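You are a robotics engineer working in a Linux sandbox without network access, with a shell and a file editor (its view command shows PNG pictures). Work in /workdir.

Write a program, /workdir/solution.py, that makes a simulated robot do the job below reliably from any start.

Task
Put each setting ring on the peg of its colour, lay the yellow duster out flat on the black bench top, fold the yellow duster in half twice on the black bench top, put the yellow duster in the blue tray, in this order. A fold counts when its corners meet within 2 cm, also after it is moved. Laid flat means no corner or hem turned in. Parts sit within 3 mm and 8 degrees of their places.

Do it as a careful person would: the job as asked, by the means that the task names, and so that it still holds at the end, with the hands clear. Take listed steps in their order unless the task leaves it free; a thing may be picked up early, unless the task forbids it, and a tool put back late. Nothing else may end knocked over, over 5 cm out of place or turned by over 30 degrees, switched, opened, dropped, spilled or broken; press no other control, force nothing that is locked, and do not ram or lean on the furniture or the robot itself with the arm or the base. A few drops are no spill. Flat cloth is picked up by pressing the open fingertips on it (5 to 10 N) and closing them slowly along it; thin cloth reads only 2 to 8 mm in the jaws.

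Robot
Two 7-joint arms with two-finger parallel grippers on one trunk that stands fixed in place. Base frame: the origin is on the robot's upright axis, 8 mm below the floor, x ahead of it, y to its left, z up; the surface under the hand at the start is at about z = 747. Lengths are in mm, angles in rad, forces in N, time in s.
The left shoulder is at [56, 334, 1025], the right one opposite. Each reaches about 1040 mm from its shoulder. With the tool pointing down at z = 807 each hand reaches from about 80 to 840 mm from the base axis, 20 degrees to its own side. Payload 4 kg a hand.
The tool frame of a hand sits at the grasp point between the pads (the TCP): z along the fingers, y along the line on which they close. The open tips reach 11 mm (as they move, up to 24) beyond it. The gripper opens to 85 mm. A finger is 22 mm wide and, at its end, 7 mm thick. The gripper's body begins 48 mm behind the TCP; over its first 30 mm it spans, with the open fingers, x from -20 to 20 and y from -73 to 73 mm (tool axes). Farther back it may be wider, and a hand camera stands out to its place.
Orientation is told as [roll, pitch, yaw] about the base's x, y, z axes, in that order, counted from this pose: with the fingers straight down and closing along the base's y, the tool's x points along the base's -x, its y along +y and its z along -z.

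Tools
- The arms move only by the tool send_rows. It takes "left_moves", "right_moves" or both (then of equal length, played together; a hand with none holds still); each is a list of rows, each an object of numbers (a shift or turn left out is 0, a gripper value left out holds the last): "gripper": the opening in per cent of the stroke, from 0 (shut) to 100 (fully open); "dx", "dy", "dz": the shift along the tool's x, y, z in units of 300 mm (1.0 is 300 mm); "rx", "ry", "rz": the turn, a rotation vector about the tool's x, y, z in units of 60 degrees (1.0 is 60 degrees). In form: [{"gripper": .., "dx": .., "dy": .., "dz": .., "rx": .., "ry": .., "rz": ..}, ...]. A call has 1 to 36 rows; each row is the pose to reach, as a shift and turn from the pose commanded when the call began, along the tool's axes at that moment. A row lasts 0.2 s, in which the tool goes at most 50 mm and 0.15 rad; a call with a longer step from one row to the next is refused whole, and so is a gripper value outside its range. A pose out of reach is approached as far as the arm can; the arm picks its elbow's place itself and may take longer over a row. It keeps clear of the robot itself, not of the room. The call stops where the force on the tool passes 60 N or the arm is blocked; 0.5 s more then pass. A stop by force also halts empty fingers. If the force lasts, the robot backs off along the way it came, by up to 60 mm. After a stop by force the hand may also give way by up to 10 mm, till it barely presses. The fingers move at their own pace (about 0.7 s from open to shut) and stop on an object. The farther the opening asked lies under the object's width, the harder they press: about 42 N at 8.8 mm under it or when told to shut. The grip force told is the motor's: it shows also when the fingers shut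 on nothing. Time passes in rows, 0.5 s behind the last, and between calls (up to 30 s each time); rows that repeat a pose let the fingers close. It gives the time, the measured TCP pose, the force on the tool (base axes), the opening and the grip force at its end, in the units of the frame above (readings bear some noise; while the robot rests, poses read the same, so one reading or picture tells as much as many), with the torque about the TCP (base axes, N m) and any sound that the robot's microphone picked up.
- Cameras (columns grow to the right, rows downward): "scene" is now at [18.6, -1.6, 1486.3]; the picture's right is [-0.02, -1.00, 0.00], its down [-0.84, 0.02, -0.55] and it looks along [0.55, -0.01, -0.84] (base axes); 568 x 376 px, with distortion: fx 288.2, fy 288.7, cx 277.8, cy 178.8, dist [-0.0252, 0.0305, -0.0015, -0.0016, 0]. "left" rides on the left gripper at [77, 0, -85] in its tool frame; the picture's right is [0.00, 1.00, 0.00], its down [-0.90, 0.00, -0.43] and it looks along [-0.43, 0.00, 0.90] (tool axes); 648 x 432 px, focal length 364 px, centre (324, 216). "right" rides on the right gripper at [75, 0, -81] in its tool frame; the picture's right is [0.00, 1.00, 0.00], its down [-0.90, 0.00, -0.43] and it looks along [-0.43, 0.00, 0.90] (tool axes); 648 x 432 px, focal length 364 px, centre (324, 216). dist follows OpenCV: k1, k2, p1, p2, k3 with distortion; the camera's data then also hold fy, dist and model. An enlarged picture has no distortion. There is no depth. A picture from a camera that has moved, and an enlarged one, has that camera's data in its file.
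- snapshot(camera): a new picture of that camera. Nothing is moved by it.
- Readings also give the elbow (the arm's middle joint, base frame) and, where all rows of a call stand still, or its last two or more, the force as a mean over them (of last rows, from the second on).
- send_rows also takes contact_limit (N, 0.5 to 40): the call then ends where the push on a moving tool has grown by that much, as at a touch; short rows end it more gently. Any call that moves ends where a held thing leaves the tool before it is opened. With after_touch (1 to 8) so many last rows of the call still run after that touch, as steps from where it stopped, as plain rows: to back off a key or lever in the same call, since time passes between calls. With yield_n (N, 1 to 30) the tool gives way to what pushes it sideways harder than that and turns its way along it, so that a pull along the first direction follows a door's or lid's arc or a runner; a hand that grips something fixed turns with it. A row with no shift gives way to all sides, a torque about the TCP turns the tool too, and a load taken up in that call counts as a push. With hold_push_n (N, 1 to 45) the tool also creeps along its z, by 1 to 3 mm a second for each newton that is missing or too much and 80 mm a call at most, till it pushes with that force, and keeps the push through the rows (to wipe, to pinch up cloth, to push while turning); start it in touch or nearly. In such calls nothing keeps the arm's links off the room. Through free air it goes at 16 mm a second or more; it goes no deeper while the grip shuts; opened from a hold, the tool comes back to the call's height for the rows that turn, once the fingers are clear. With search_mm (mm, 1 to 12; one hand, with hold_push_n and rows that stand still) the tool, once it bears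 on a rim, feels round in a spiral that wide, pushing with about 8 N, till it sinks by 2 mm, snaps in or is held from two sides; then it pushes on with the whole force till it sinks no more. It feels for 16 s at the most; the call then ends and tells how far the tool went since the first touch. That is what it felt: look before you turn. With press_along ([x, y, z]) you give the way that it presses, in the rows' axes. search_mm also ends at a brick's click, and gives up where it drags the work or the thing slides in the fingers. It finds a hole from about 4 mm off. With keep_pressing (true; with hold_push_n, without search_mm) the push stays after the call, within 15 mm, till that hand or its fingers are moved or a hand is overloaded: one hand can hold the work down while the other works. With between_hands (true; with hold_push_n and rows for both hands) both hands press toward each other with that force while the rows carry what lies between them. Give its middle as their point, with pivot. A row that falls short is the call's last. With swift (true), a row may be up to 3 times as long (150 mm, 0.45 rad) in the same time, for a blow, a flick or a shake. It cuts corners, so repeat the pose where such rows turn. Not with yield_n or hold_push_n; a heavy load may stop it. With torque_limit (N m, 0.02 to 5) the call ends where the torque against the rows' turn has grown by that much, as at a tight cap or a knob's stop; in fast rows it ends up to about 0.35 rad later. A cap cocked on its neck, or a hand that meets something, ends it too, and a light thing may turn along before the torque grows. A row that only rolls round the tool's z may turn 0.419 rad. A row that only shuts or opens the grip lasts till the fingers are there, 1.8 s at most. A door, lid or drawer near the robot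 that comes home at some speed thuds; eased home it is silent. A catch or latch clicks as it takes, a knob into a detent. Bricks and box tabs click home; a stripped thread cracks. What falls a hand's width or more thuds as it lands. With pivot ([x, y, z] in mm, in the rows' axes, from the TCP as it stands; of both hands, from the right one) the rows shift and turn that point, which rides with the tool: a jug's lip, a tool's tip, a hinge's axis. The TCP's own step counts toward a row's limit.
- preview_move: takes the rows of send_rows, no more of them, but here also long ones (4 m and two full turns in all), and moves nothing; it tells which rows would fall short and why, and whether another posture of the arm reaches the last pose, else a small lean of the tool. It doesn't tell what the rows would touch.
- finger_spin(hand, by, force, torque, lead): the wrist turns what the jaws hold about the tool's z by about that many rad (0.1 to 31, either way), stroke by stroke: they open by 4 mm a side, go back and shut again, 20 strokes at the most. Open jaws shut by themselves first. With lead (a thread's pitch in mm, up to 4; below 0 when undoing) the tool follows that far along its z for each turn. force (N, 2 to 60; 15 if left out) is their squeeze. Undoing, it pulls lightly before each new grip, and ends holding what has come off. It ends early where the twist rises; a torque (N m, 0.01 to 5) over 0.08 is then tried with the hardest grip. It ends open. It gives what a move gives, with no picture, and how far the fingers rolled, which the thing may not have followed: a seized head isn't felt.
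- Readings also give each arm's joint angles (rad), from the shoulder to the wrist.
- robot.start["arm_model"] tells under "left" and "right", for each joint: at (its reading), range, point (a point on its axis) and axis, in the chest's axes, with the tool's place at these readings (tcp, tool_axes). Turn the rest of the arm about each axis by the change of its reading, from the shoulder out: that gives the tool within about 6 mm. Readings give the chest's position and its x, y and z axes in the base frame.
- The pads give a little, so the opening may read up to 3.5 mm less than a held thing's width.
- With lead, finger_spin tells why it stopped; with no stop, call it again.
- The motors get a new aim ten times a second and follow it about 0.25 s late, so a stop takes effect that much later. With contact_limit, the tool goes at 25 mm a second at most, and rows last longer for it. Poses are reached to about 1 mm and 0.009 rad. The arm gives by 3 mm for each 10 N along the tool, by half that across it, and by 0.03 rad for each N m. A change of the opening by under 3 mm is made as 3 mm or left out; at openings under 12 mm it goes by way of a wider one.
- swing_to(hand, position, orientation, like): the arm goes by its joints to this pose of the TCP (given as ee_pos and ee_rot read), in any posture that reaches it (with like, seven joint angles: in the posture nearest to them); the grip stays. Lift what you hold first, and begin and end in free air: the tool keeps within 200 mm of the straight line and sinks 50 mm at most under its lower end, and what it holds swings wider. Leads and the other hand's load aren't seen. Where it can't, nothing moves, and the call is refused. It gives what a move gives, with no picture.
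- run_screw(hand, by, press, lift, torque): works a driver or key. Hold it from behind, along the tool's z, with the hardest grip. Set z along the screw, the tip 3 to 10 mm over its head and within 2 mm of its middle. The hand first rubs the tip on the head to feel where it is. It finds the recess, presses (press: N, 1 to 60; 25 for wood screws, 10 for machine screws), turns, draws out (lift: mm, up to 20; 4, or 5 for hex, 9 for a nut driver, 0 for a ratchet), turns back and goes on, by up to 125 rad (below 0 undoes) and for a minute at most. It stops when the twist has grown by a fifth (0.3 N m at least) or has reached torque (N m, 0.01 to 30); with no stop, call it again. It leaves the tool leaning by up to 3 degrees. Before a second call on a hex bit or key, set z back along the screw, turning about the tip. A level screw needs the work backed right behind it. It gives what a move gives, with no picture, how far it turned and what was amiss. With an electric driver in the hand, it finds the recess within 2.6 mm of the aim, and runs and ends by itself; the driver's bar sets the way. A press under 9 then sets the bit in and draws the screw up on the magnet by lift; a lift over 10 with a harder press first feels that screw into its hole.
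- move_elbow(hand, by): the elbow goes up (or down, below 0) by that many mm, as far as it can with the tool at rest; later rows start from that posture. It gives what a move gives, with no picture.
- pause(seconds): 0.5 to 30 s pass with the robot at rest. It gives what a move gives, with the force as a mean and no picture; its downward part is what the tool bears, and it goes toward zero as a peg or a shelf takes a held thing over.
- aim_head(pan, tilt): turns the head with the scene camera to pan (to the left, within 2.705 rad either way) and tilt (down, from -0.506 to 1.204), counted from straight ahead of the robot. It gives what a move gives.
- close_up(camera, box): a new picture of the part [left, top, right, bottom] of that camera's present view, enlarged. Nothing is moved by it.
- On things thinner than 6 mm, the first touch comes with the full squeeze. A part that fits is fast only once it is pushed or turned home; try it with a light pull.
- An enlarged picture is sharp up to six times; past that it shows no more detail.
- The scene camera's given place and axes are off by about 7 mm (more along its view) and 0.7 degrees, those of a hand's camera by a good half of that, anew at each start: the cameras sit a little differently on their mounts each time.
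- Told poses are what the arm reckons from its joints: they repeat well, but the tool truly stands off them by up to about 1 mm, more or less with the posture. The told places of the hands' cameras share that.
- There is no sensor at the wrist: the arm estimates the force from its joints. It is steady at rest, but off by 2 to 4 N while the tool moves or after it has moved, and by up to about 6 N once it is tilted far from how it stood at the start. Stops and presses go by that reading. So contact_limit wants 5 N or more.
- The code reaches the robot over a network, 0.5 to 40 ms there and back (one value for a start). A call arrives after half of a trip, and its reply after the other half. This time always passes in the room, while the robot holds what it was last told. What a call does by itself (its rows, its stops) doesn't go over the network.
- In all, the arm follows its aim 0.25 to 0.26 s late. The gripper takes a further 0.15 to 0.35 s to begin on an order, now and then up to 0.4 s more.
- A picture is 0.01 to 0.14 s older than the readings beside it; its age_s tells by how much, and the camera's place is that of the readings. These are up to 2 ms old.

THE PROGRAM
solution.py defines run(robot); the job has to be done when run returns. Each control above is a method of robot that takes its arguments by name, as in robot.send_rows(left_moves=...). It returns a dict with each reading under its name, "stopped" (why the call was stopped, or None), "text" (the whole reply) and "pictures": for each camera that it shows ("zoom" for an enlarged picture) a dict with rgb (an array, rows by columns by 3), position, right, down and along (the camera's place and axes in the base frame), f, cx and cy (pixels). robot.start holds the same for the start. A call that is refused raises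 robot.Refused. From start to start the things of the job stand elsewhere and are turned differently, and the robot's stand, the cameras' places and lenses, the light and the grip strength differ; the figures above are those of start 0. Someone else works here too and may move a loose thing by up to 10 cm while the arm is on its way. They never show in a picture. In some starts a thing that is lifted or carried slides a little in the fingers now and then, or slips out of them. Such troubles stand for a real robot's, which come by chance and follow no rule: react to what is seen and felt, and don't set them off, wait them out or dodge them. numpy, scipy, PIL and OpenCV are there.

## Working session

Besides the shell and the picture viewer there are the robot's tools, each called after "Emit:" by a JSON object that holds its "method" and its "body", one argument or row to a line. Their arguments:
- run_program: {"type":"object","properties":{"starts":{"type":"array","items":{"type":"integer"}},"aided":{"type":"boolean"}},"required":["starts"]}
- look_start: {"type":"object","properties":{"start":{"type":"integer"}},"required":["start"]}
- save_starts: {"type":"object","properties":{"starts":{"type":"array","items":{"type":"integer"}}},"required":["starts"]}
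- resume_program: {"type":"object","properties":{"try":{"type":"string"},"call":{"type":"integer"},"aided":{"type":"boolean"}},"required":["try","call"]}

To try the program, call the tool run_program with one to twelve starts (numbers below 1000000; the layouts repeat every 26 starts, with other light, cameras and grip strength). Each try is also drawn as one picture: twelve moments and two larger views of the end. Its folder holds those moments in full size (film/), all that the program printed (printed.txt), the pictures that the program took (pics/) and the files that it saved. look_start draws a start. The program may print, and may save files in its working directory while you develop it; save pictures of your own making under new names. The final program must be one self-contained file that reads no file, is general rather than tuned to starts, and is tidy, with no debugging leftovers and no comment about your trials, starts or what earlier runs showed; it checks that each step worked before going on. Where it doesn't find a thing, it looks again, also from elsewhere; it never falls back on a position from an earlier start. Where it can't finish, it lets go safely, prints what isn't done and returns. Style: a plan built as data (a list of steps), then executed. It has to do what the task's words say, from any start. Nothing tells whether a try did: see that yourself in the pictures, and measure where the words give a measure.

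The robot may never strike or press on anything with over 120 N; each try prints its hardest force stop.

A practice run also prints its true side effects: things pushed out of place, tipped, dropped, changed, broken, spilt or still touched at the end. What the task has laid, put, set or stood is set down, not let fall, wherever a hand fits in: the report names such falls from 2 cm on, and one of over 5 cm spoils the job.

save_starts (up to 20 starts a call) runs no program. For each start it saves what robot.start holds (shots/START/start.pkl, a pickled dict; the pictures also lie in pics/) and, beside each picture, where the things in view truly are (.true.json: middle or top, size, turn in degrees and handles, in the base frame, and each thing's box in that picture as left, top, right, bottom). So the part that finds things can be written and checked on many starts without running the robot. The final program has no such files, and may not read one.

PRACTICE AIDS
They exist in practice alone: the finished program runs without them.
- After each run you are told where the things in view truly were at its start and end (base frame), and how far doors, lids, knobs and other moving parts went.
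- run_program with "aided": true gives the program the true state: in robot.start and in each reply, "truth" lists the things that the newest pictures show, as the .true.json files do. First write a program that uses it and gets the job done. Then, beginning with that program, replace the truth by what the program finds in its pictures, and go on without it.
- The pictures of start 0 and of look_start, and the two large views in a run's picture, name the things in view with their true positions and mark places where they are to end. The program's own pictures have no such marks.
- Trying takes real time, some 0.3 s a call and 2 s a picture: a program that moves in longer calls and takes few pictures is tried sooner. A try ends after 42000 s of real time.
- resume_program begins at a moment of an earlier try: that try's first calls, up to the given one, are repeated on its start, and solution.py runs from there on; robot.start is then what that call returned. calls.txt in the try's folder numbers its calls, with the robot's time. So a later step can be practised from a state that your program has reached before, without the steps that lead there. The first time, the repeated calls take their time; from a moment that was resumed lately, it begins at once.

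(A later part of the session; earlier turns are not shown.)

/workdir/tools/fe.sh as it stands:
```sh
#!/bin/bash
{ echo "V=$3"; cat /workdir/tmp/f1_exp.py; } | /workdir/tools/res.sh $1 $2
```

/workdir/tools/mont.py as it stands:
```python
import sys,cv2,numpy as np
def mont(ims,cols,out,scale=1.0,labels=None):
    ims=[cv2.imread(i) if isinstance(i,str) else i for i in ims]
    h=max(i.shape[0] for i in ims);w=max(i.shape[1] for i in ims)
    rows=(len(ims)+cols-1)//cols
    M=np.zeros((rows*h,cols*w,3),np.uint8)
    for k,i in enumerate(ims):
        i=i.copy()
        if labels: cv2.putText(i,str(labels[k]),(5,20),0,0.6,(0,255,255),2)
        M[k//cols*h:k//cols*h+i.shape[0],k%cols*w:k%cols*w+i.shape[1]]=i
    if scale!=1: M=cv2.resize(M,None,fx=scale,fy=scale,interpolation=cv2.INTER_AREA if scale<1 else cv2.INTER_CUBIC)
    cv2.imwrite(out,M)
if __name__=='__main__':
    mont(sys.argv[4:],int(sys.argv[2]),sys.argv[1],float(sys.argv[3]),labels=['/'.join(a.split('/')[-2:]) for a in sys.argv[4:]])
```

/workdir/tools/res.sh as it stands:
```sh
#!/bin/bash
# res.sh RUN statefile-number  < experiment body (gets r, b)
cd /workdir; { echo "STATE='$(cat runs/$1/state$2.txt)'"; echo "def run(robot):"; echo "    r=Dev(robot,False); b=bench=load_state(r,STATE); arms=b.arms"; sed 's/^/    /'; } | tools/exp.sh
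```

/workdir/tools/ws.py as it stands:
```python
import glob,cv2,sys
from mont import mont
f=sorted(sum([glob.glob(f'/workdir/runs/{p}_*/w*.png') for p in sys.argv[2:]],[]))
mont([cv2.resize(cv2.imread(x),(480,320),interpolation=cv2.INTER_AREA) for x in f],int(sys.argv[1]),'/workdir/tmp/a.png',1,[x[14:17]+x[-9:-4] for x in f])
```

View /workdir/tmp/a.png

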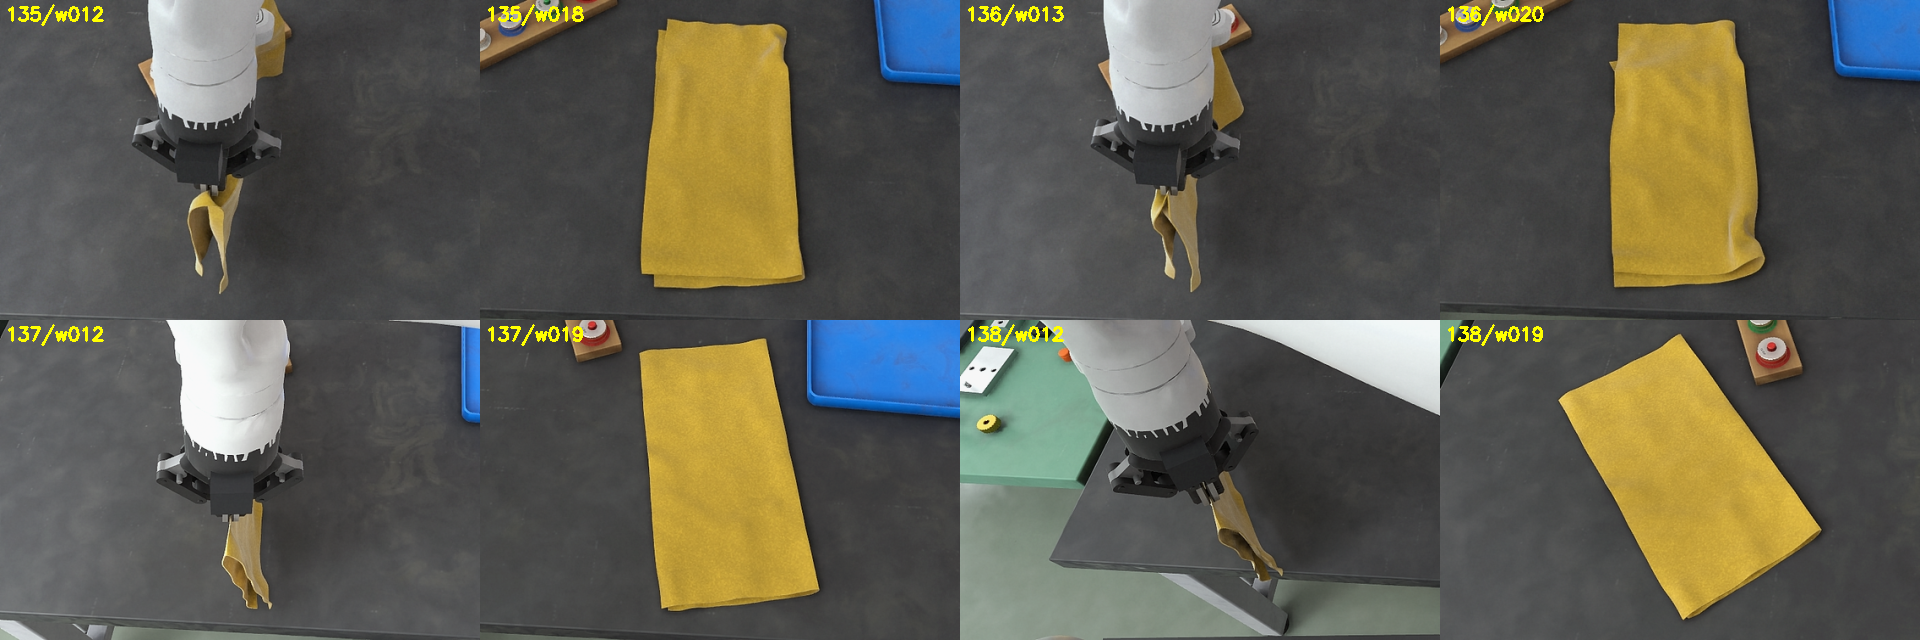

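```bash
cd /workdir; export PYTHONPATH=$PYTHONPATH:tools; sed -i 's/dict(swift=0)/dict(swift=0,inset=50)/; s/(-np.pi\/2,0.0),FIRST_FOLD)/(-np.pi\/2,0.0),FIRST_FOLD._replace(inset=o.inset))/' tmp/f1_exp.py; tools/fe.sh 074_start58 136 "[dict(inset=14),dict(inset=26)]"
```

```text
(no output)
```

Emit:
{"method": "resume_program", "body": {
  "try": "074_start58",
  "call": 136,
  "aided": true
}}

```text
start 58: the program ran to its end; ended at 252 s after 18 calls; force stops 0; side effects: none; picture: runs/139_start58/film.png
truly, at the start (base frame, mm): wooden peg stand middle [615.0, 225.0, 764.0], turned -57.0 degrees; white-banded setting ring middle [784.0, 464.0, 752.0], turned 170.0 degrees; blue-banded setting ring middle [593.0, 458.0, 752.0], turned 163.0 degrees; green-banded setting ring middle [483.0, 218.0, 752.0], turned -155.0 degrees; red-banded setting ring middle [539.0, 424.0, 752.0], turned 0.0 degrees; yellow duster middle [652.0, -13.0, 769.0], its own corners [[585.0, 2.0, 746.0], [597.0, -118.0, 746.0], [722.0, -19.0, 746.0], [618.0, 112.0, 748.0]], 19% lying open; black bench top top [641.0, 14.0, 745.0], turned -92.0 degrees; tray top [628.0, -373.0, 749.0], turned -94.0 degrees
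truly, at the end (base frame, mm): wooden peg stand middle [614.0, 225.0, 764.0], turned -57.0 degrees; white-banded setting ring middle [569.0, 297.0, 770.0], turned 139.0 degrees; blue-banded setting ring middle [596.0, 255.0, 770.0], turned 131.0 degrees; green-banded setting ring middle [625.0, 209.0, 770.0], turned -158.0 degrees; red-banded setting ring middle [657.0, 158.0, 770.0], turned -27.0 degrees; yellow duster middle [431.0, 17.0, 748.0], its own corners [[607.0, 87.0, 753.0], [607.0, 115.0, 746.0], [251.0, 108.0, 752.0], [258.0, 86.0, 750.0]], 52% lying open; black bench top top [641.0, 14.0, 745.0], turned -92.0 degrees; tray top [628.0, -373.0, 749.0], turned -94.0 degrees; blue tray middle [628.0, -373.0, 757.0], turned -94.0 degrees
{'inset': 14}
hang [[-12.0, -172.0, 43.0], [-4.0, -176.0, 13.0], [13.0, 172.0, 7.0], [-16.0, 177.0, 39.0]]
RES bottom-top near [-22.  -7.] far [-28.   0.]
```

Emit:
{"method": "resume_program", "body": {
  "try": "074_start58",
  "call": 136,
  "aided": true
}}

```text
start 58: the program ran to its end; ended at 251 s after 18 calls; force stops 0; side effects: none; picture: runs/140_start58/film.png
truly, at the start (base frame, mm): wooden peg stand middle [615.0, 225.0, 764.0], turned -57.0 degrees; white-banded setting ring middle [784.0, 464.0, 752.0], turned 170.0 degrees; blue-banded setting ring middle [593.0, 458.0, 752.0], turned 163.0 degrees; green-banded setting ring middle [483.0, 218.0, 752.0], turned -155.0 degrees; red-banded setting ring middle [539.0, 424.0, 752.0], turned 0.0 degrees; yellow duster middle [652.0, -13.0, 769.0], its own corners [[585.0, 2.0, 746.0], [597.0, -118.0, 746.0], [722.0, -19.0, 746.0], [618.0, 112.0, 748.0]], 19% lying open; black bench top top [641.0, 14.0, 745.0], turned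 -92.0 degrees; tray top [628.0, -373.0, 749.0], turned -94.0 degrees
truly, at the end (base frame, mm): wooden peg stand middle [614.0, 225.0, 764.0], turned -57.0 degrees; white-banded setting ring middle [569.0, 297.0, 770.0], turned 139.0 degrees; blue-banded setting ring middle [596.0, 255.0, 770.0], turned 131.0 degrees; green-banded setting ring middle [625.0, 209.0, 770.0], turned -158.0 degrees; red-banded setting ring middle [657.0, 158.0, 770.0], turned -27.0 degrees; yellow duster middle [433.0, 23.0, 747.0], its own corners [[617.0, 89.0, 753.0], [605.0, 116.0, 750.0], [250.0, 106.0, 753.0], [267.0, 107.0, 748.0]], 52% lying open; black bench top top [641.0, 14.0, 745.0], turned -92.0 degrees; tray top [628.0, -373.0, 749.0], turned -94.0 degrees; blue tray middle [628.0, -373.0, 757.0], turned -94.0 degrees
{'inset': 26}
hang [[-15.0, -163.0, 24.0], [-18.0, -181.0, 21.0], [16.0, 161.0, 7.0], [-32.0, 185.0, 43.0]]
RES bottom-top near [  1. -17.] far [-27. -12.]
```

```bash
cd /workdir; export PYTHONPATH=$PYTHONPATH:tools; python3 tools/ws.py 4 $(ls runs | cut -c1-3 | uniq | tail -2); grep -hE "grips|pinch|bite" $(ls -d runs/* | tail -2 | sed 's/$/\/log.txt/')
```

```text
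#5   grips ('right', [558.5, -31.1], [177.6,  -0. ,   0. ]) ('left', [232.5, -17.5], [177.6,  -0. ,   0. ]) 96.03
#10   pinch [2.9, 2.2]
#5   grips ('right', [546.7, -30.7], [177.7,  -0. ,   0. ]) ('left', [244.6, -18.3], [177.7,  -0. ,   0. ]) 93.16
#10   pinch [2.9, 2.2]
```

View /workdir/tmp/a.png

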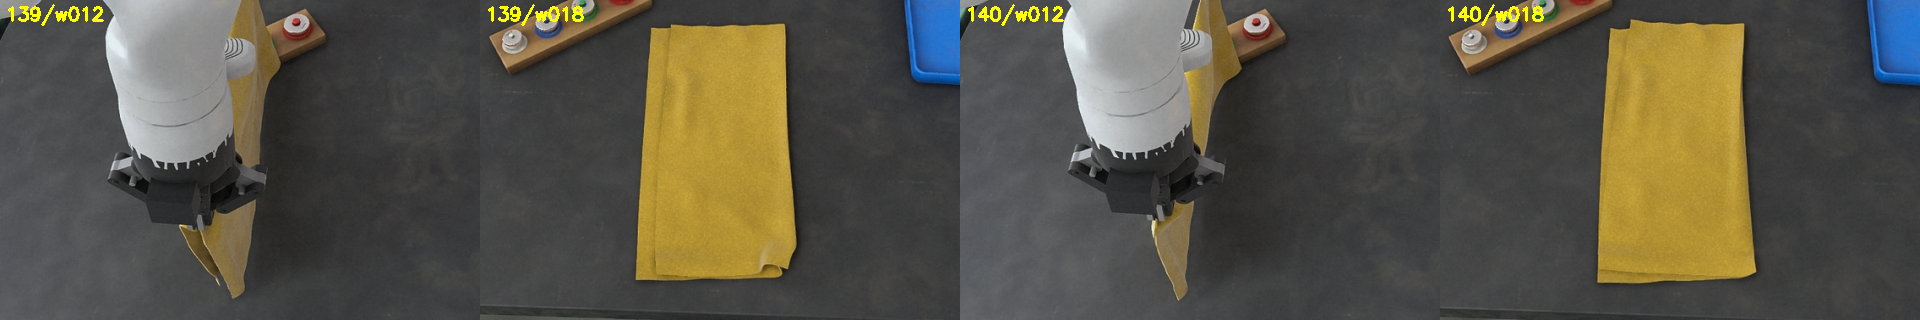

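```bash
cd /workdir; export PYTHONPATH=$PYTHONPATH:tools; cat tools/f1.py; python3 tools/f1.py 073 074 078 089 | sed -E 's/ at \[[^]]*\]//g'; grep -h "TRUE\|frame" runs/139_start58/log.txt | head -2
```

```text
# F1: aim relative to the true middle line, and the offsets of top from bottom corners afterwards (toward crease, along crease(+x))
import re,glob,sys,numpy as np,pickle
unit=lambda v:v/np.linalg.norm(v); left=lambda v:np.array([-v[1],v[0]]); tw=lambda a:np.array([np.cos(a),np.sin(a)])
fmt=lambda D:' '.join('%3d,%3d'%tuple(np.round(d)) for d in D)
for run in sorted(sum([glob.glob(f'/workdir/runs/{p}_*') for p in sys.argv[1:]],[])):
    S={s['n']:s for s in pickle.load(open(run+'/shapes.pkl','rb'))}
    for part in open(run+'/log.txt').read().split(' STEP '):
        T=re.findall(r'#(\d+) TRUE \S+ \[.*?\] (.*)',part); w=re.findall(r'pinch (.*)',part); rw=re.findall(r'runway \[(.*?)\] (\S+)',part)
        CC=[np.array(S[int(t[0])]['truth']['own_corners'],float) for t in T]
        if part.startswith('fold the duster in half\n') and rw and len(CC)>1:
            f=re.findall(r'frame \[.*?\] \[(.*?)\]',part)[-1]; a=unit(np.array(f.split(),float)); C=CC[-2][:,:2]; bottom=(C-C.mean(0))@a>0; lf=(C-C.mean(0))@left(a)>0
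            o=[np.flatnonzero((lf==x)&(bottom==y))[0] for x,y in((0,0),(0,1),(1,0),(1,1))]
            tips=[np.array(t.split(","),float) for t in re.findall(r"', \[(.*?)\], \[",re.findall(r'grips (.*)',part)[-1])]
            m0,m1=C[o[:2]].mean(0),C[o[2:]].mean(0); n=-left(unit(m1-m0)); aims=[(t-m0)@n for t in sorted(tips,key=lambda t:t@left(a))]
            b=tw(np.radians(float(rw[-1][1]))); D=CC[-1][o,:2]@np.array([b,left(b)]).T
            print(f"{run[14:17]}/{run.split('start')[1]:>3} #{T[-1][0]} take {np.degrees(np.arctan2(a[1],a[0])):4.0f} at {C.mean(0).round()} laid {float(rw[-1][1]):4.0f} at {np.array(rw[-1][0].split(),float).round()} aims {np.round(aims,1)} w{w[-1]:11} off {fmt([D[0]-D[1],D[2]-D[3]])}")
073/ 29 #181 take  -92 laid  -90 aims [-1.8 -1.1] w[2.3, 2.9]  off  -6, 11  -3,  4
073/ 33 #244 take  -92 laid  -84 aims [1.4 0.5] w[2.3, 2.1]  off  -4,  1  -4, -2
073/ 35 #224 take  -87 laid  -90 aims [0.2 2.1] w[2.0, 2.0]  off  -6, 14 -54, 21
073/ 36 #177 take  -94 laid  -90 aims [ 1.4 -0.7] w[2.4, 1.9]  off  -8,  0  -3, -1
073/ 38 #149 take  -89 laid  -90 aims [-3.4 -1.8] w[2.1, 3.1]  off  -5, 14  -1,  6
073/ 38 #322 take  -87 laid  -90 aims [1.3 1.8] w[2.3, 2.1]  off  -1, -2 -19, -4
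073/ 38 #492 take  -89 laid  -90 aims [-0.1  1.6] w[2.1, 2.1]  off  -3, -5 -17, -5
073/ 39 #189 take  -94 laid  -96 aims [1.1 1.3] w[2.3, 2.3]  off -15,  7 -10,  1
073/ 40 #207 take  -86 laid  -90 aims [-1.9 -1.6] w[2.5, 3.1]  off  -4, 14 -17,  4
074/ 27 #158 take   -2 laid  -84 aims [-3.3 -3.8] w[2.0, 2.3]  off  -8,  0  -3,  1
074/ 52 #180 take  -86 laid  -90 aims [-1.5 -3. ] w[2.2, 1.9]  off  -5,  3  -3, -3
074/ 53 #243 take   -1 laid  -90 aims [-1.4 -2.7] w[1.9, 2.2]  off  -7, -5  -3, -2
074/ 54 #165 take  -85 laid  -79 aims [-0.3 -1.5] w[2.3, 2.0]  off  -5, -3  -8, -3
074/ 56 #203 take  -84 laid  -79 aims [-0.6 -2.9] w[2.4, 2.0]  off -13,  8  -4,  2
074/ 57 #152 take  -88 laid  -84 aims [-0.9 -2.6] w[2.5, 2.5]  off  -7,  7  -5,  0
074/ 58 #168 take  -91 laid  -84 aims [-6.7 -4.5] w[2.5, 3.6]  off   1,  8   0, 51
074/ 60 #205 take  -95 laid  -90 aims [-4.8 -4. ] w[2.3, 2.3]  off  -6,  6  -4,  1
074/ 60 #412 take  -97 laid  -90 aims [-4.6 -4.8] w[7.0, 3.1]  off   1,-26 -14,-35
074/ 60 #615 take  -96 laid  -90 aims [-4.9 -6.9] w[2.0, 2.3]  off  -3, -1  -2, -4
074/ 63 #271 take  -96 laid  -90 aims [-1.2 -4.1] w[2.1, 2.3]  off  -7,  2  -2, -3
074/ 67 #1092 take  -73 laid  -84 aims [-9.5 -0.4] w[2.3, 2.0]  off -18, 14 -19, 18
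078/ 55 #182 take  -92 laid  -90 aims [-4.8 -5.4] w[2.0, 2.0]  off -15, 12  -1,  0
078/ 59 #216 take  -91 laid  -90 aims [-3.7 -0.9] w[5.7, 2.1]  off -342, 12 -346,  9
078/ 59 #305 take  -91 laid  -90 aims [-1.4 -2.9] w[5.7, 2.1]  off -18, 22  30,  9
078/ 59 #439 take  -92 laid  -84 aims [-0.3 -3.5] w[3.1, 2.9]  off  -2, -1  -3, -5
078/ 61 #238 take  -87 laid  -90 aims [-2.7 -0.8] w[2.4, 2.0]  off -10, 14  -4,  8
078/ 62 #202 take  -94 laid  -90 aims [-1.4 -3.8] w[2.4, 1.9]  off  -7,  0  -1, -1
078/ 64 #168 take  -87 laid  -90 aims [-4.1 -4.2] w[2.2, 3.0]  off -16, 12  -5,  3
078/ 65 #388 take   -5 laid  -90 aims [-1.5  1.5] w[2.0, 2.0]  off  -8,  8 -17, 19
078/ 66 #187 take  -86 laid  -90 aims [-5.9 -3.5] w[2.1, 2.1]  off -15, 12  -3,  5
078/ 66 #378 take  -87 laid  -90 aims [-0.1 -8.1] w[2.8, 2.4]  off  -6, -3   2,-18
078/ 66 #560 take  -89 laid  -90 aims [-3.7 -1.2] w[2.1, 2.1]  off -13,-28  -9, 40
078/ 67 #212 take   -4 laid  -90 aims [-1.2  1.3] w[2.3, 2.3]  off  -8,  9 -16, 24
078/ 84 #237 take  -92 laid  -90 aims [-3.8 -6.1] w[2.8, 2.4]  off  -4, -4  -4, -6
089/105 #199 take   -3 laid  -61 aims [-7.1 -6.3] w[2.3, 2.3]  off   0,  6  -3,  3
089/ 78 #183 take  -86 laid  -90 aims [-4.2 -4.5] w[2.8, 2.0]  off -10, 10  -2,  2
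089/ 80 #327 take  -85 laid  -84 aims [-4.1 -1. ] w[2.4, 2.4]  off  -3,  5 -14, 14
089/ 82 #294 take  -83 laid  -79 aims [-5.  -5.3] w[2.0, 2.9]  off  -7, 14   9, 27
089/ 82 #513 take  -84 laid  -73 aims [-2.2 -4.9] w[2.3, 2.3]  off  -5, -4  -1, -6
089/ 83 #177 take  -88 laid  -84 aims [-6.9 -5.8] w[2.7, 2.3]  off  -2,  4  -2, -1
089/ 86 #237 take  -95 laid  -90 aims [-5.3 -6.9] w[2.3, 2.3]  off  -4, -2  -2, -4
089/ 86 #510 take  -92 laid  -90 aims [-4.8 -6.8] w[2.3, 2.3]  off  -1, -2   0, -6
089/ 89 #177 take -101 laid  -90 aims [-6.9 -6.3] w[2.5, 2.5]  off  -2,  9  -2,  3
089/ 91 #204 take   -4 laid  -90 aims [-5.2 -4.7] w[2.4, 2.4]  off  -5,  3 -34,  8
089/ 92 #196 take  -85 laid  -84 aims [-5.9 -5.1] w[2.4, 2.7]  off  -3,  9  -5,  0
089/ 93 #323 take   -5 laid  -90 aims [-4.5 -2.1] w[2.4, 2.7]  off -14, 14  -5,  6
089/ 93 #513 take   -7 laid  -90 aims [-5.1 -6.3] w[2.4, 2.4]  off   4, -5 -11, -8
#5 TRUE 0.97 [350, 344, 352, 346, 492, 492] [[580, 134, 752], [565, -216, 746], [221, -203, 746], [234, 149, 746]]
#5   frame [397.8 -28.8] [ -41.7 -999.1] 355.68 354.27 355.46
```

```bash
cd /workdir; export PYTHONPATH=$PYTHONPATH:tools; sed -i 's/dict(swift=0,inset=50)/dict(swift=0,inset=50,behind=3)/; s/_replace(inset=o.inset)/_replace(inset=o.inset,behind=o.behind)/' tmp/f1_exp.py; tools/fe.sh 074_start58 136 "[dict(inset=14,behind=-2),dict(inset=8,behind=-2)]"
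```

```text
(no output)
```

Emit:
{"method": "resume_program", "body": {
  "try": "074_start58",
  "call": 136,
  "aided": true
}}

```text
start 58: the program ran to its end; ended at 254 s after 19 calls; force stops 0; side effects: none; picture: runs/141_start58/film.png
truly, at the start (base frame, mm): wooden peg stand middle [615.0, 225.0, 764.0], turned -57.0 degrees; white-banded setting ring middle [784.0, 464.0, 752.0], turned 170.0 degrees; blue-banded setting ring middle [593.0, 458.0, 752.0], turned 163.0 degrees; green-banded setting ring middle [483.0, 218.0, 752.0], turned -155.0 degrees; red-banded setting ring middle [539.0, 424.0, 752.0], turned 0.0 degrees; yellow duster middle [652.0, -13.0, 769.0], its own corners [[585.0, 2.0, 746.0], [597.0, -118.0, 746.0], [722.0, -19.0, 746.0], [618.0, 112.0, 748.0]], 19% lying open; black bench top top [641.0, 14.0, 745.0], turned -92.0 degrees; tray top [628.0, -373.0, 749.0], turned -94.0 degrees
truly, at the end (base frame, mm): wooden peg stand middle [614.0, 225.0, 764.0], turned -57.0 degrees; white-banded setting ring middle [569.0, 297.0, 770.0], turned 139.0 degrees; blue-banded setting ring middle [596.0, 255.0, 770.0], turned 131.0 degrees; green-banded setting ring middle [625.0, 209.0, 770.0], turned -158.0 degrees; red-banded setting ring middle [657.0, 158.0, 770.0], turned -27.0 degrees; yellow duster middle [434.0, 17.0, 748.0], its own corners [[613.0, 97.0, 751.0], [613.0, 92.0, 749.0], [256.0, 102.0, 747.0], [265.0, 105.0, 747.0]], 51% lying open; black bench top top [641.0, 14.0, 745.0], turned -92.0 degrees; tray top [628.0, -373.0, 749.0], turned -94.0 degrees; blue tray middle [628.0, -373.0, 757.0], turned -94.0 degrees
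{'inset': 14, 'behind': -2}
hang [[-16.0, -169.0, 30.0], [-13.0, -176.0, 27.0], [21.0, 164.0, 23.0], [-7.0, 178.0, 28.0]]
RES bottom-top near [ 3. -9.] far [5. 0.]
```

Emit:
{"method": "resume_program", "body": {
  "try": "074_start58",
  "call": 136,
  "aided": true
}}

```text
start 58: the program ran to its end; ended at 253 s after 18 calls; force stops 0; side effects: none; picture: runs/142_start58/film.png
truly, at the start (base frame, mm): wooden peg stand middle [615.0, 225.0, 764.0], turned -57.0 degrees; white-banded setting ring middle [784.0, 464.0, 752.0], turned 170.0 degrees; blue-banded setting ring middle [593.0, 458.0, 752.0], turned 163.0 degrees; green-banded setting ring middle [483.0, 218.0, 752.0], turned -155.0 degrees; red-banded setting ring middle [539.0, 424.0, 752.0], turned 0.0 degrees; yellow duster middle [652.0, -13.0, 769.0], its own corners [[585.0, 2.0, 746.0], [597.0, -118.0, 746.0], [722.0, -19.0, 746.0], [618.0, 112.0, 748.0]], 19% lying open; black bench top top [641.0, 14.0, 745.0], turned -92.0 degrees; tray top [628.0, -373.0, 749.0], turned -94.0 degrees
truly, at the end (base frame, mm): wooden peg stand middle [614.0, 225.0, 764.0], turned -57.0 degrees; white-banded setting ring middle [569.0, 297.0, 770.0], turned 139.0 degrees; blue-banded setting ring middle [596.0, 255.0, 770.0], turned 131.0 degrees; green-banded setting ring middle [625.0, 209.0, 770.0], turned -158.0 degrees; red-banded setting ring middle [657.0, 158.0, 770.0], turned -27.0 degrees; yellow duster middle [435.0, 21.0, 747.0], its own corners [[611.0, 105.0, 753.0], [612.0, 102.0, 748.0], [254.0, 100.0, 747.0], [261.0, 105.0, 749.0]], 50% lying open; black bench top top [641.0, 14.0, 745.0], turned -92.0 degrees; tray top [628.0, -373.0, 749.0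], turned -94.0 degrees; blue tray middle [628.0, -373.0, 757.0], turned -94.0 degrees
{'inset': 8, 'behind': -2}
hang [[-19.0, -169.0, 27.0], [-16.0, -173.0, 24.0], [16.0, 175.0, 25.0], [-5.0, 179.0, 28.0]]
RES bottom-top near [ 5. -7.] far [3. 1.]
```

```bash
cd /workdir; export PYTHONPATH=$PYTHONPATH:tools; python3 tools/ws.py 4 $(ls runs | cut -c1-3 | uniq | tail -2); for s in 104 107 112 117 119; do echo == $s; cut -c1-140 runs/123_start$s/printed.txt | head -12; done; grep -E "strayed|STEP|SETB" runs/123_start119/log.txt | tail -22 | tr '\n' ';'
```

```text
== 104
# 45 Could not put the white ring on its peg this time: the white ring has shifted in the fingers
# 79 Could not put the blue ring on its peg this time: stopped in row 4 (left hand): the held thing left the tool; the commanded pose is now
# 125 Could not put the red ring on its peg this time: stopped in row 7 (left hand): the held thing left the tool; the commanded pose is now
# 140 Could not put the red ring on its peg this time: stopped in row 4 (left hand): the held thing left the tool; the commanded pose is now
# 372 Could not fold the duster in half again this time: the corners of the second fold do not meet
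# 600 Could not fold the duster in half again this time: the corners of the second fold do not meet
# 655 Could not lay the duster out flat this time: the fingers did not catch the cloth
dev guard
== 107
# 337 Could not see that the rings are still on their pegs this time: no loose blue ring was found
All steps are done.
[3, 9, 8, 10, 12, 8]
== 112
# 80 Could not put the green ring on its peg this time: stopped in row 4 (left hand): the held thing left the tool; the commanded pose is no
# 162 Could not put the green ring on its peg this time: no loose green ring was found
# 455 Could not fold the duster in half again this time: the corners of the second fold do not meet
# 468 Could not lay the duster out flat this time: the duster slipped out of the fingers
# 507 Could not lay the duster out flat this time: the duster slipped out of the fingers
# 542 Could not lay the duster out flat this time: the fingers did not catch the cloth
# 551 Could not lay the duster out flat this time: the fingers did not catch the cloth
# 560 Could not lay the duster out flat this time: the fingers did not catch the cloth
# 787 Could not lay the duster out flat this time: the duster does not lie flat yet
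# 798 Could not lay the duster out flat this time: the fingers did not catch the cloth
dev guard
== 117
# 94 Could not put the red ring on its peg this time: stopped in row 5 (left hand): the held thing left the tool; the commanded pose is now 
# 248 Could not lay the duster out flat this time: the duster slipped out of the fingers
# 293 Could not lay the duster out flat this time: the fingers did not catch the cloth
# 555 Could not lay the duster out flat this time: the duster does not lie flat yet
# 703 Could not lay the duster out flat this time: stopped in row 11 (right hand): the held thing left the tool; the commanded pose is now t
# 781 Could not lay the duster out flat this time: the right hand fell short of its pose
dev guard
== 119
# 244 Could not put the duster in the tray this time: the folds have come apart
# 268 Could not lay the duster out flat this time: the duster slipped out of the fingers
# 480 Could not fold the duster in half again this time: the corners of the second fold do not meet
# 495 Could not lay the duster out flat this time: stopped in row 15 (right hand): the held thing left the tool; the commanded pose is now t
# 662 Could not put the duster in the tray this time: the tray is no longer where it was seen
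# 679 Could not put the duster in the tray this time: the tray is no longer where it was seen
# 696 Could not put the duster in the tray this time: the tray is no longer where it was seen
# 713 Could not put the duster in the tray this time: the tray is no longer where it was seen
Not done: put the duster in the tray; see that the rings are still on their pegs
[6, 12, 12, 9, 9, 16]
#610   strayed 0.0;#620 STEP fold the duster in half;#625   strayed 0.0;#633 STEP fold the duster in half again;#639   strayed 0.0;#647 STEP put the duster in the tray;#657   strayed 0.0;#660   strayed 0.0;#662   strayed 410.2;#662 SETBACK the tray is no longer where it was seen;#666 STEP put the duster in the tray;#676   strayed 0.0;#679   strayed 589.8;#679 SETBACK the tray is no longer where it was seen;#683 STEP put the duster in the tray;#693   strayed 0.0;#696   strayed 673.47;#696 SETBACK the tray is no longer where it was seen;#700 STEP put the duster in the tray;#710   strayed 0.0;#713   strayed 602.04;#713 SETBACK the tray is no longer where it was seen;
```

View /workdir/tmp/a.png

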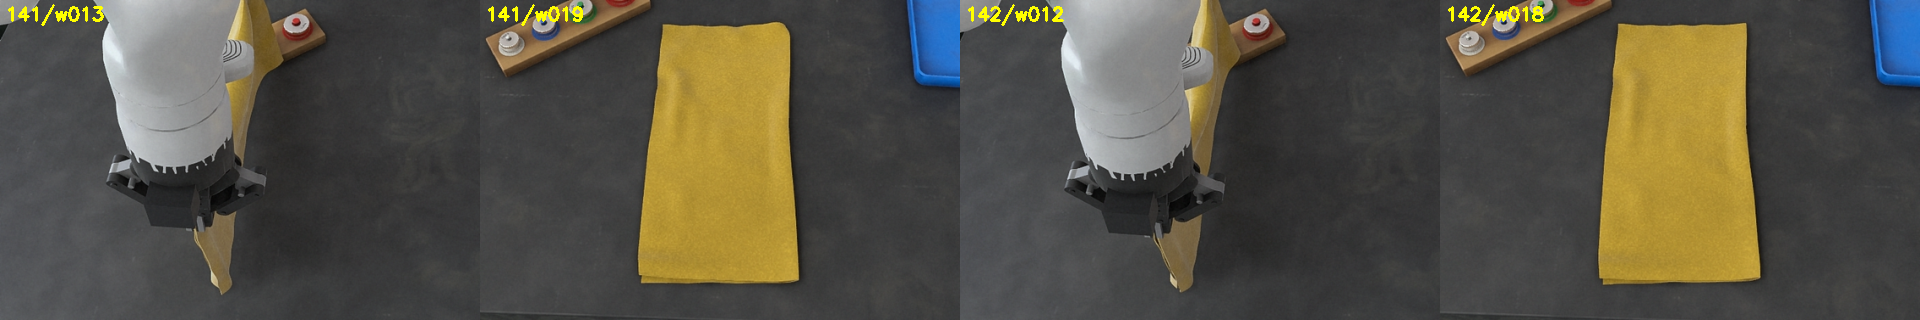

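```bash
cd /workdir; export PYTHONPATH=$PYTHONPATH:tools; ls runs/123_start119/pics | tail -4; ls runs/123_start107/pics | grep png | tail -32 | tr '\n' ' '; sed -n '/STEP see that/,$p' runs/123_start107/log.txt | grep -v "^>> [0-9]* \(send\|move\|swing\)" | cut -c1-130 | head -30; cat tools/pic.py; cat src/60_rings.py | sed -n '1,400p' | grep -n "^def "
```

```text
757_zoom.json
757_zoom.png
760_zoom.json
760_zoom.png
320_zoom.png 321_zoom.png 323_left.png 327_left.png 330_left.png 333_left.png 336_left.png 339_left.png 343_right.png 346_right.png 349_left.png 351_left.png 353_zoom.png 354_zoom.png 355_zoom.png 356_zoom.png 357_zoom.png 358_zoom.png 360_left.png 363_left.png 367_left.png 370_left.png 373_right.png 376_right.png 381_left.png 383_left.png 385_left.png 387_left.png 389_left.png 392_left.png 394_left.png 396_left.png #223 STEP see that the rings are still on their pegs
>> 226 snapshot {'camera': 'left'}
#226 stand [206.9  66.2] [216.2  62.8] [ 4.1 -6.4]
>> 228 snapshot {'camera': 'left'}
#228 stand [221.6  67.8] [216.2  62.8] [-2.6  6.1]
>> 230 snapshot {'camera': 'left'}
#230 stand [206.  66.] [216.2  62.8] [ 3.  -6.4]
>> 232 snapshot {'camera': 'left'}
>> 234 snapshot {'camera': 'left'}
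>> 236 snapshot {'camera': 'left'}
>> 238 snapshot {'camera': 'left'}
>> 241 snapshot {'camera': 'left'}
#241 stand [199.9  66.2] [216.2  62.8] [ 1.7 -2.6]
>> 243 close_up {'camera': 'scene', 'box': [140, 111, 260, 191]}
>> 244 close_up {'camera': 'scene', 'box': [95, 156, 271, 273]}
>> 245 close_up {'camera': 'scene', 'box': [217, 111, 337, 191]}
>> 246 close_up {'camera': 'scene', 'box': [189, 156, 366, 273]}
>> 247 close_up {'camera': 'scene', 'box': [295, 111, 415, 191]}
>> 248 close_up {'camera': 'scene', 'box': [283, 155, 460, 273]}
>> 250 snapshot {'camera': 'left'}
>> 253 snapshot {'camera': 'left'}
>> 256 snapshot {'camera': 'left'}
>> 259 snapshot {'camera': 'left'}
>> 262 snapshot {'camera': 'right'}
>> 265 snapshot {'camera': 'right'}
>> 268 snapshot {'camera': 'left'}
>> 270 snapshot {'camera': 'left'}
>> 272 snapshot {'camera': 'left'}
>> 275 close_up {'camera': 'scene', 'box': [140, 111, 260, 191]}
>> 278 snapshot {'camera': 'left'}
import json,cv2,numpy as np,sys
sys.path.insert(0,'/workdir/tools')
from data import lib
from mont import mont
g=lib(); g['DBG']=print
def view(f):
    p=json.load(open(f.replace('.png','.json'))); p['rgb']=cv2.imread(f)[:,:,::-1]; return g['View'](p,np.eye(3),np.zeros(6))
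def show(plan,*masks):
    im=np.uint8(np.clip(plan.rgb,0,255))[:,:,::-1].copy()
    for m,c in zip(masks,[(255,0,255),(0,255,0),(0,0,255)]): cv2.drawContours(im,cv2.findContours(np.uint8(m),cv2.RETR_LIST,cv2.CHAIN_APPROX_NONE)[0],-1,c,1)
    return np.ascontiguousarray(im.transpose(1,0,2)[::-1,::-1])
11:def rings_in(bench, view, xy, half, scale):
16:def find_rings(bench, colours=COLOURS):
31:def ring_pose(xy, foot, yaw, lean):
37:def choose_hold(hand, radius, take, put):
58:def hover_over_ring(bench, colour):
92:def route(bench, start, goal):
107:def carry_ring(bench, goal):
117:def free_place(bench, near):
127:def set_ring_down(bench):
140:def line_up(bench, colour, ring, hold, offset):
161:def slide_on(bench, seated):
179:def is_shaded(bench, view, peg):
189:def sits_on_peg(bench, view, colour):
197:def look_at_peg(bench, colour):
203:def stray_in(bench, plan, colour):
224:def rescue_ring(bench, colour, xy):
260:def regain_ring(bench, colour):
282:def put_ring(bench, colour):
310:def check_rings(bench):
```

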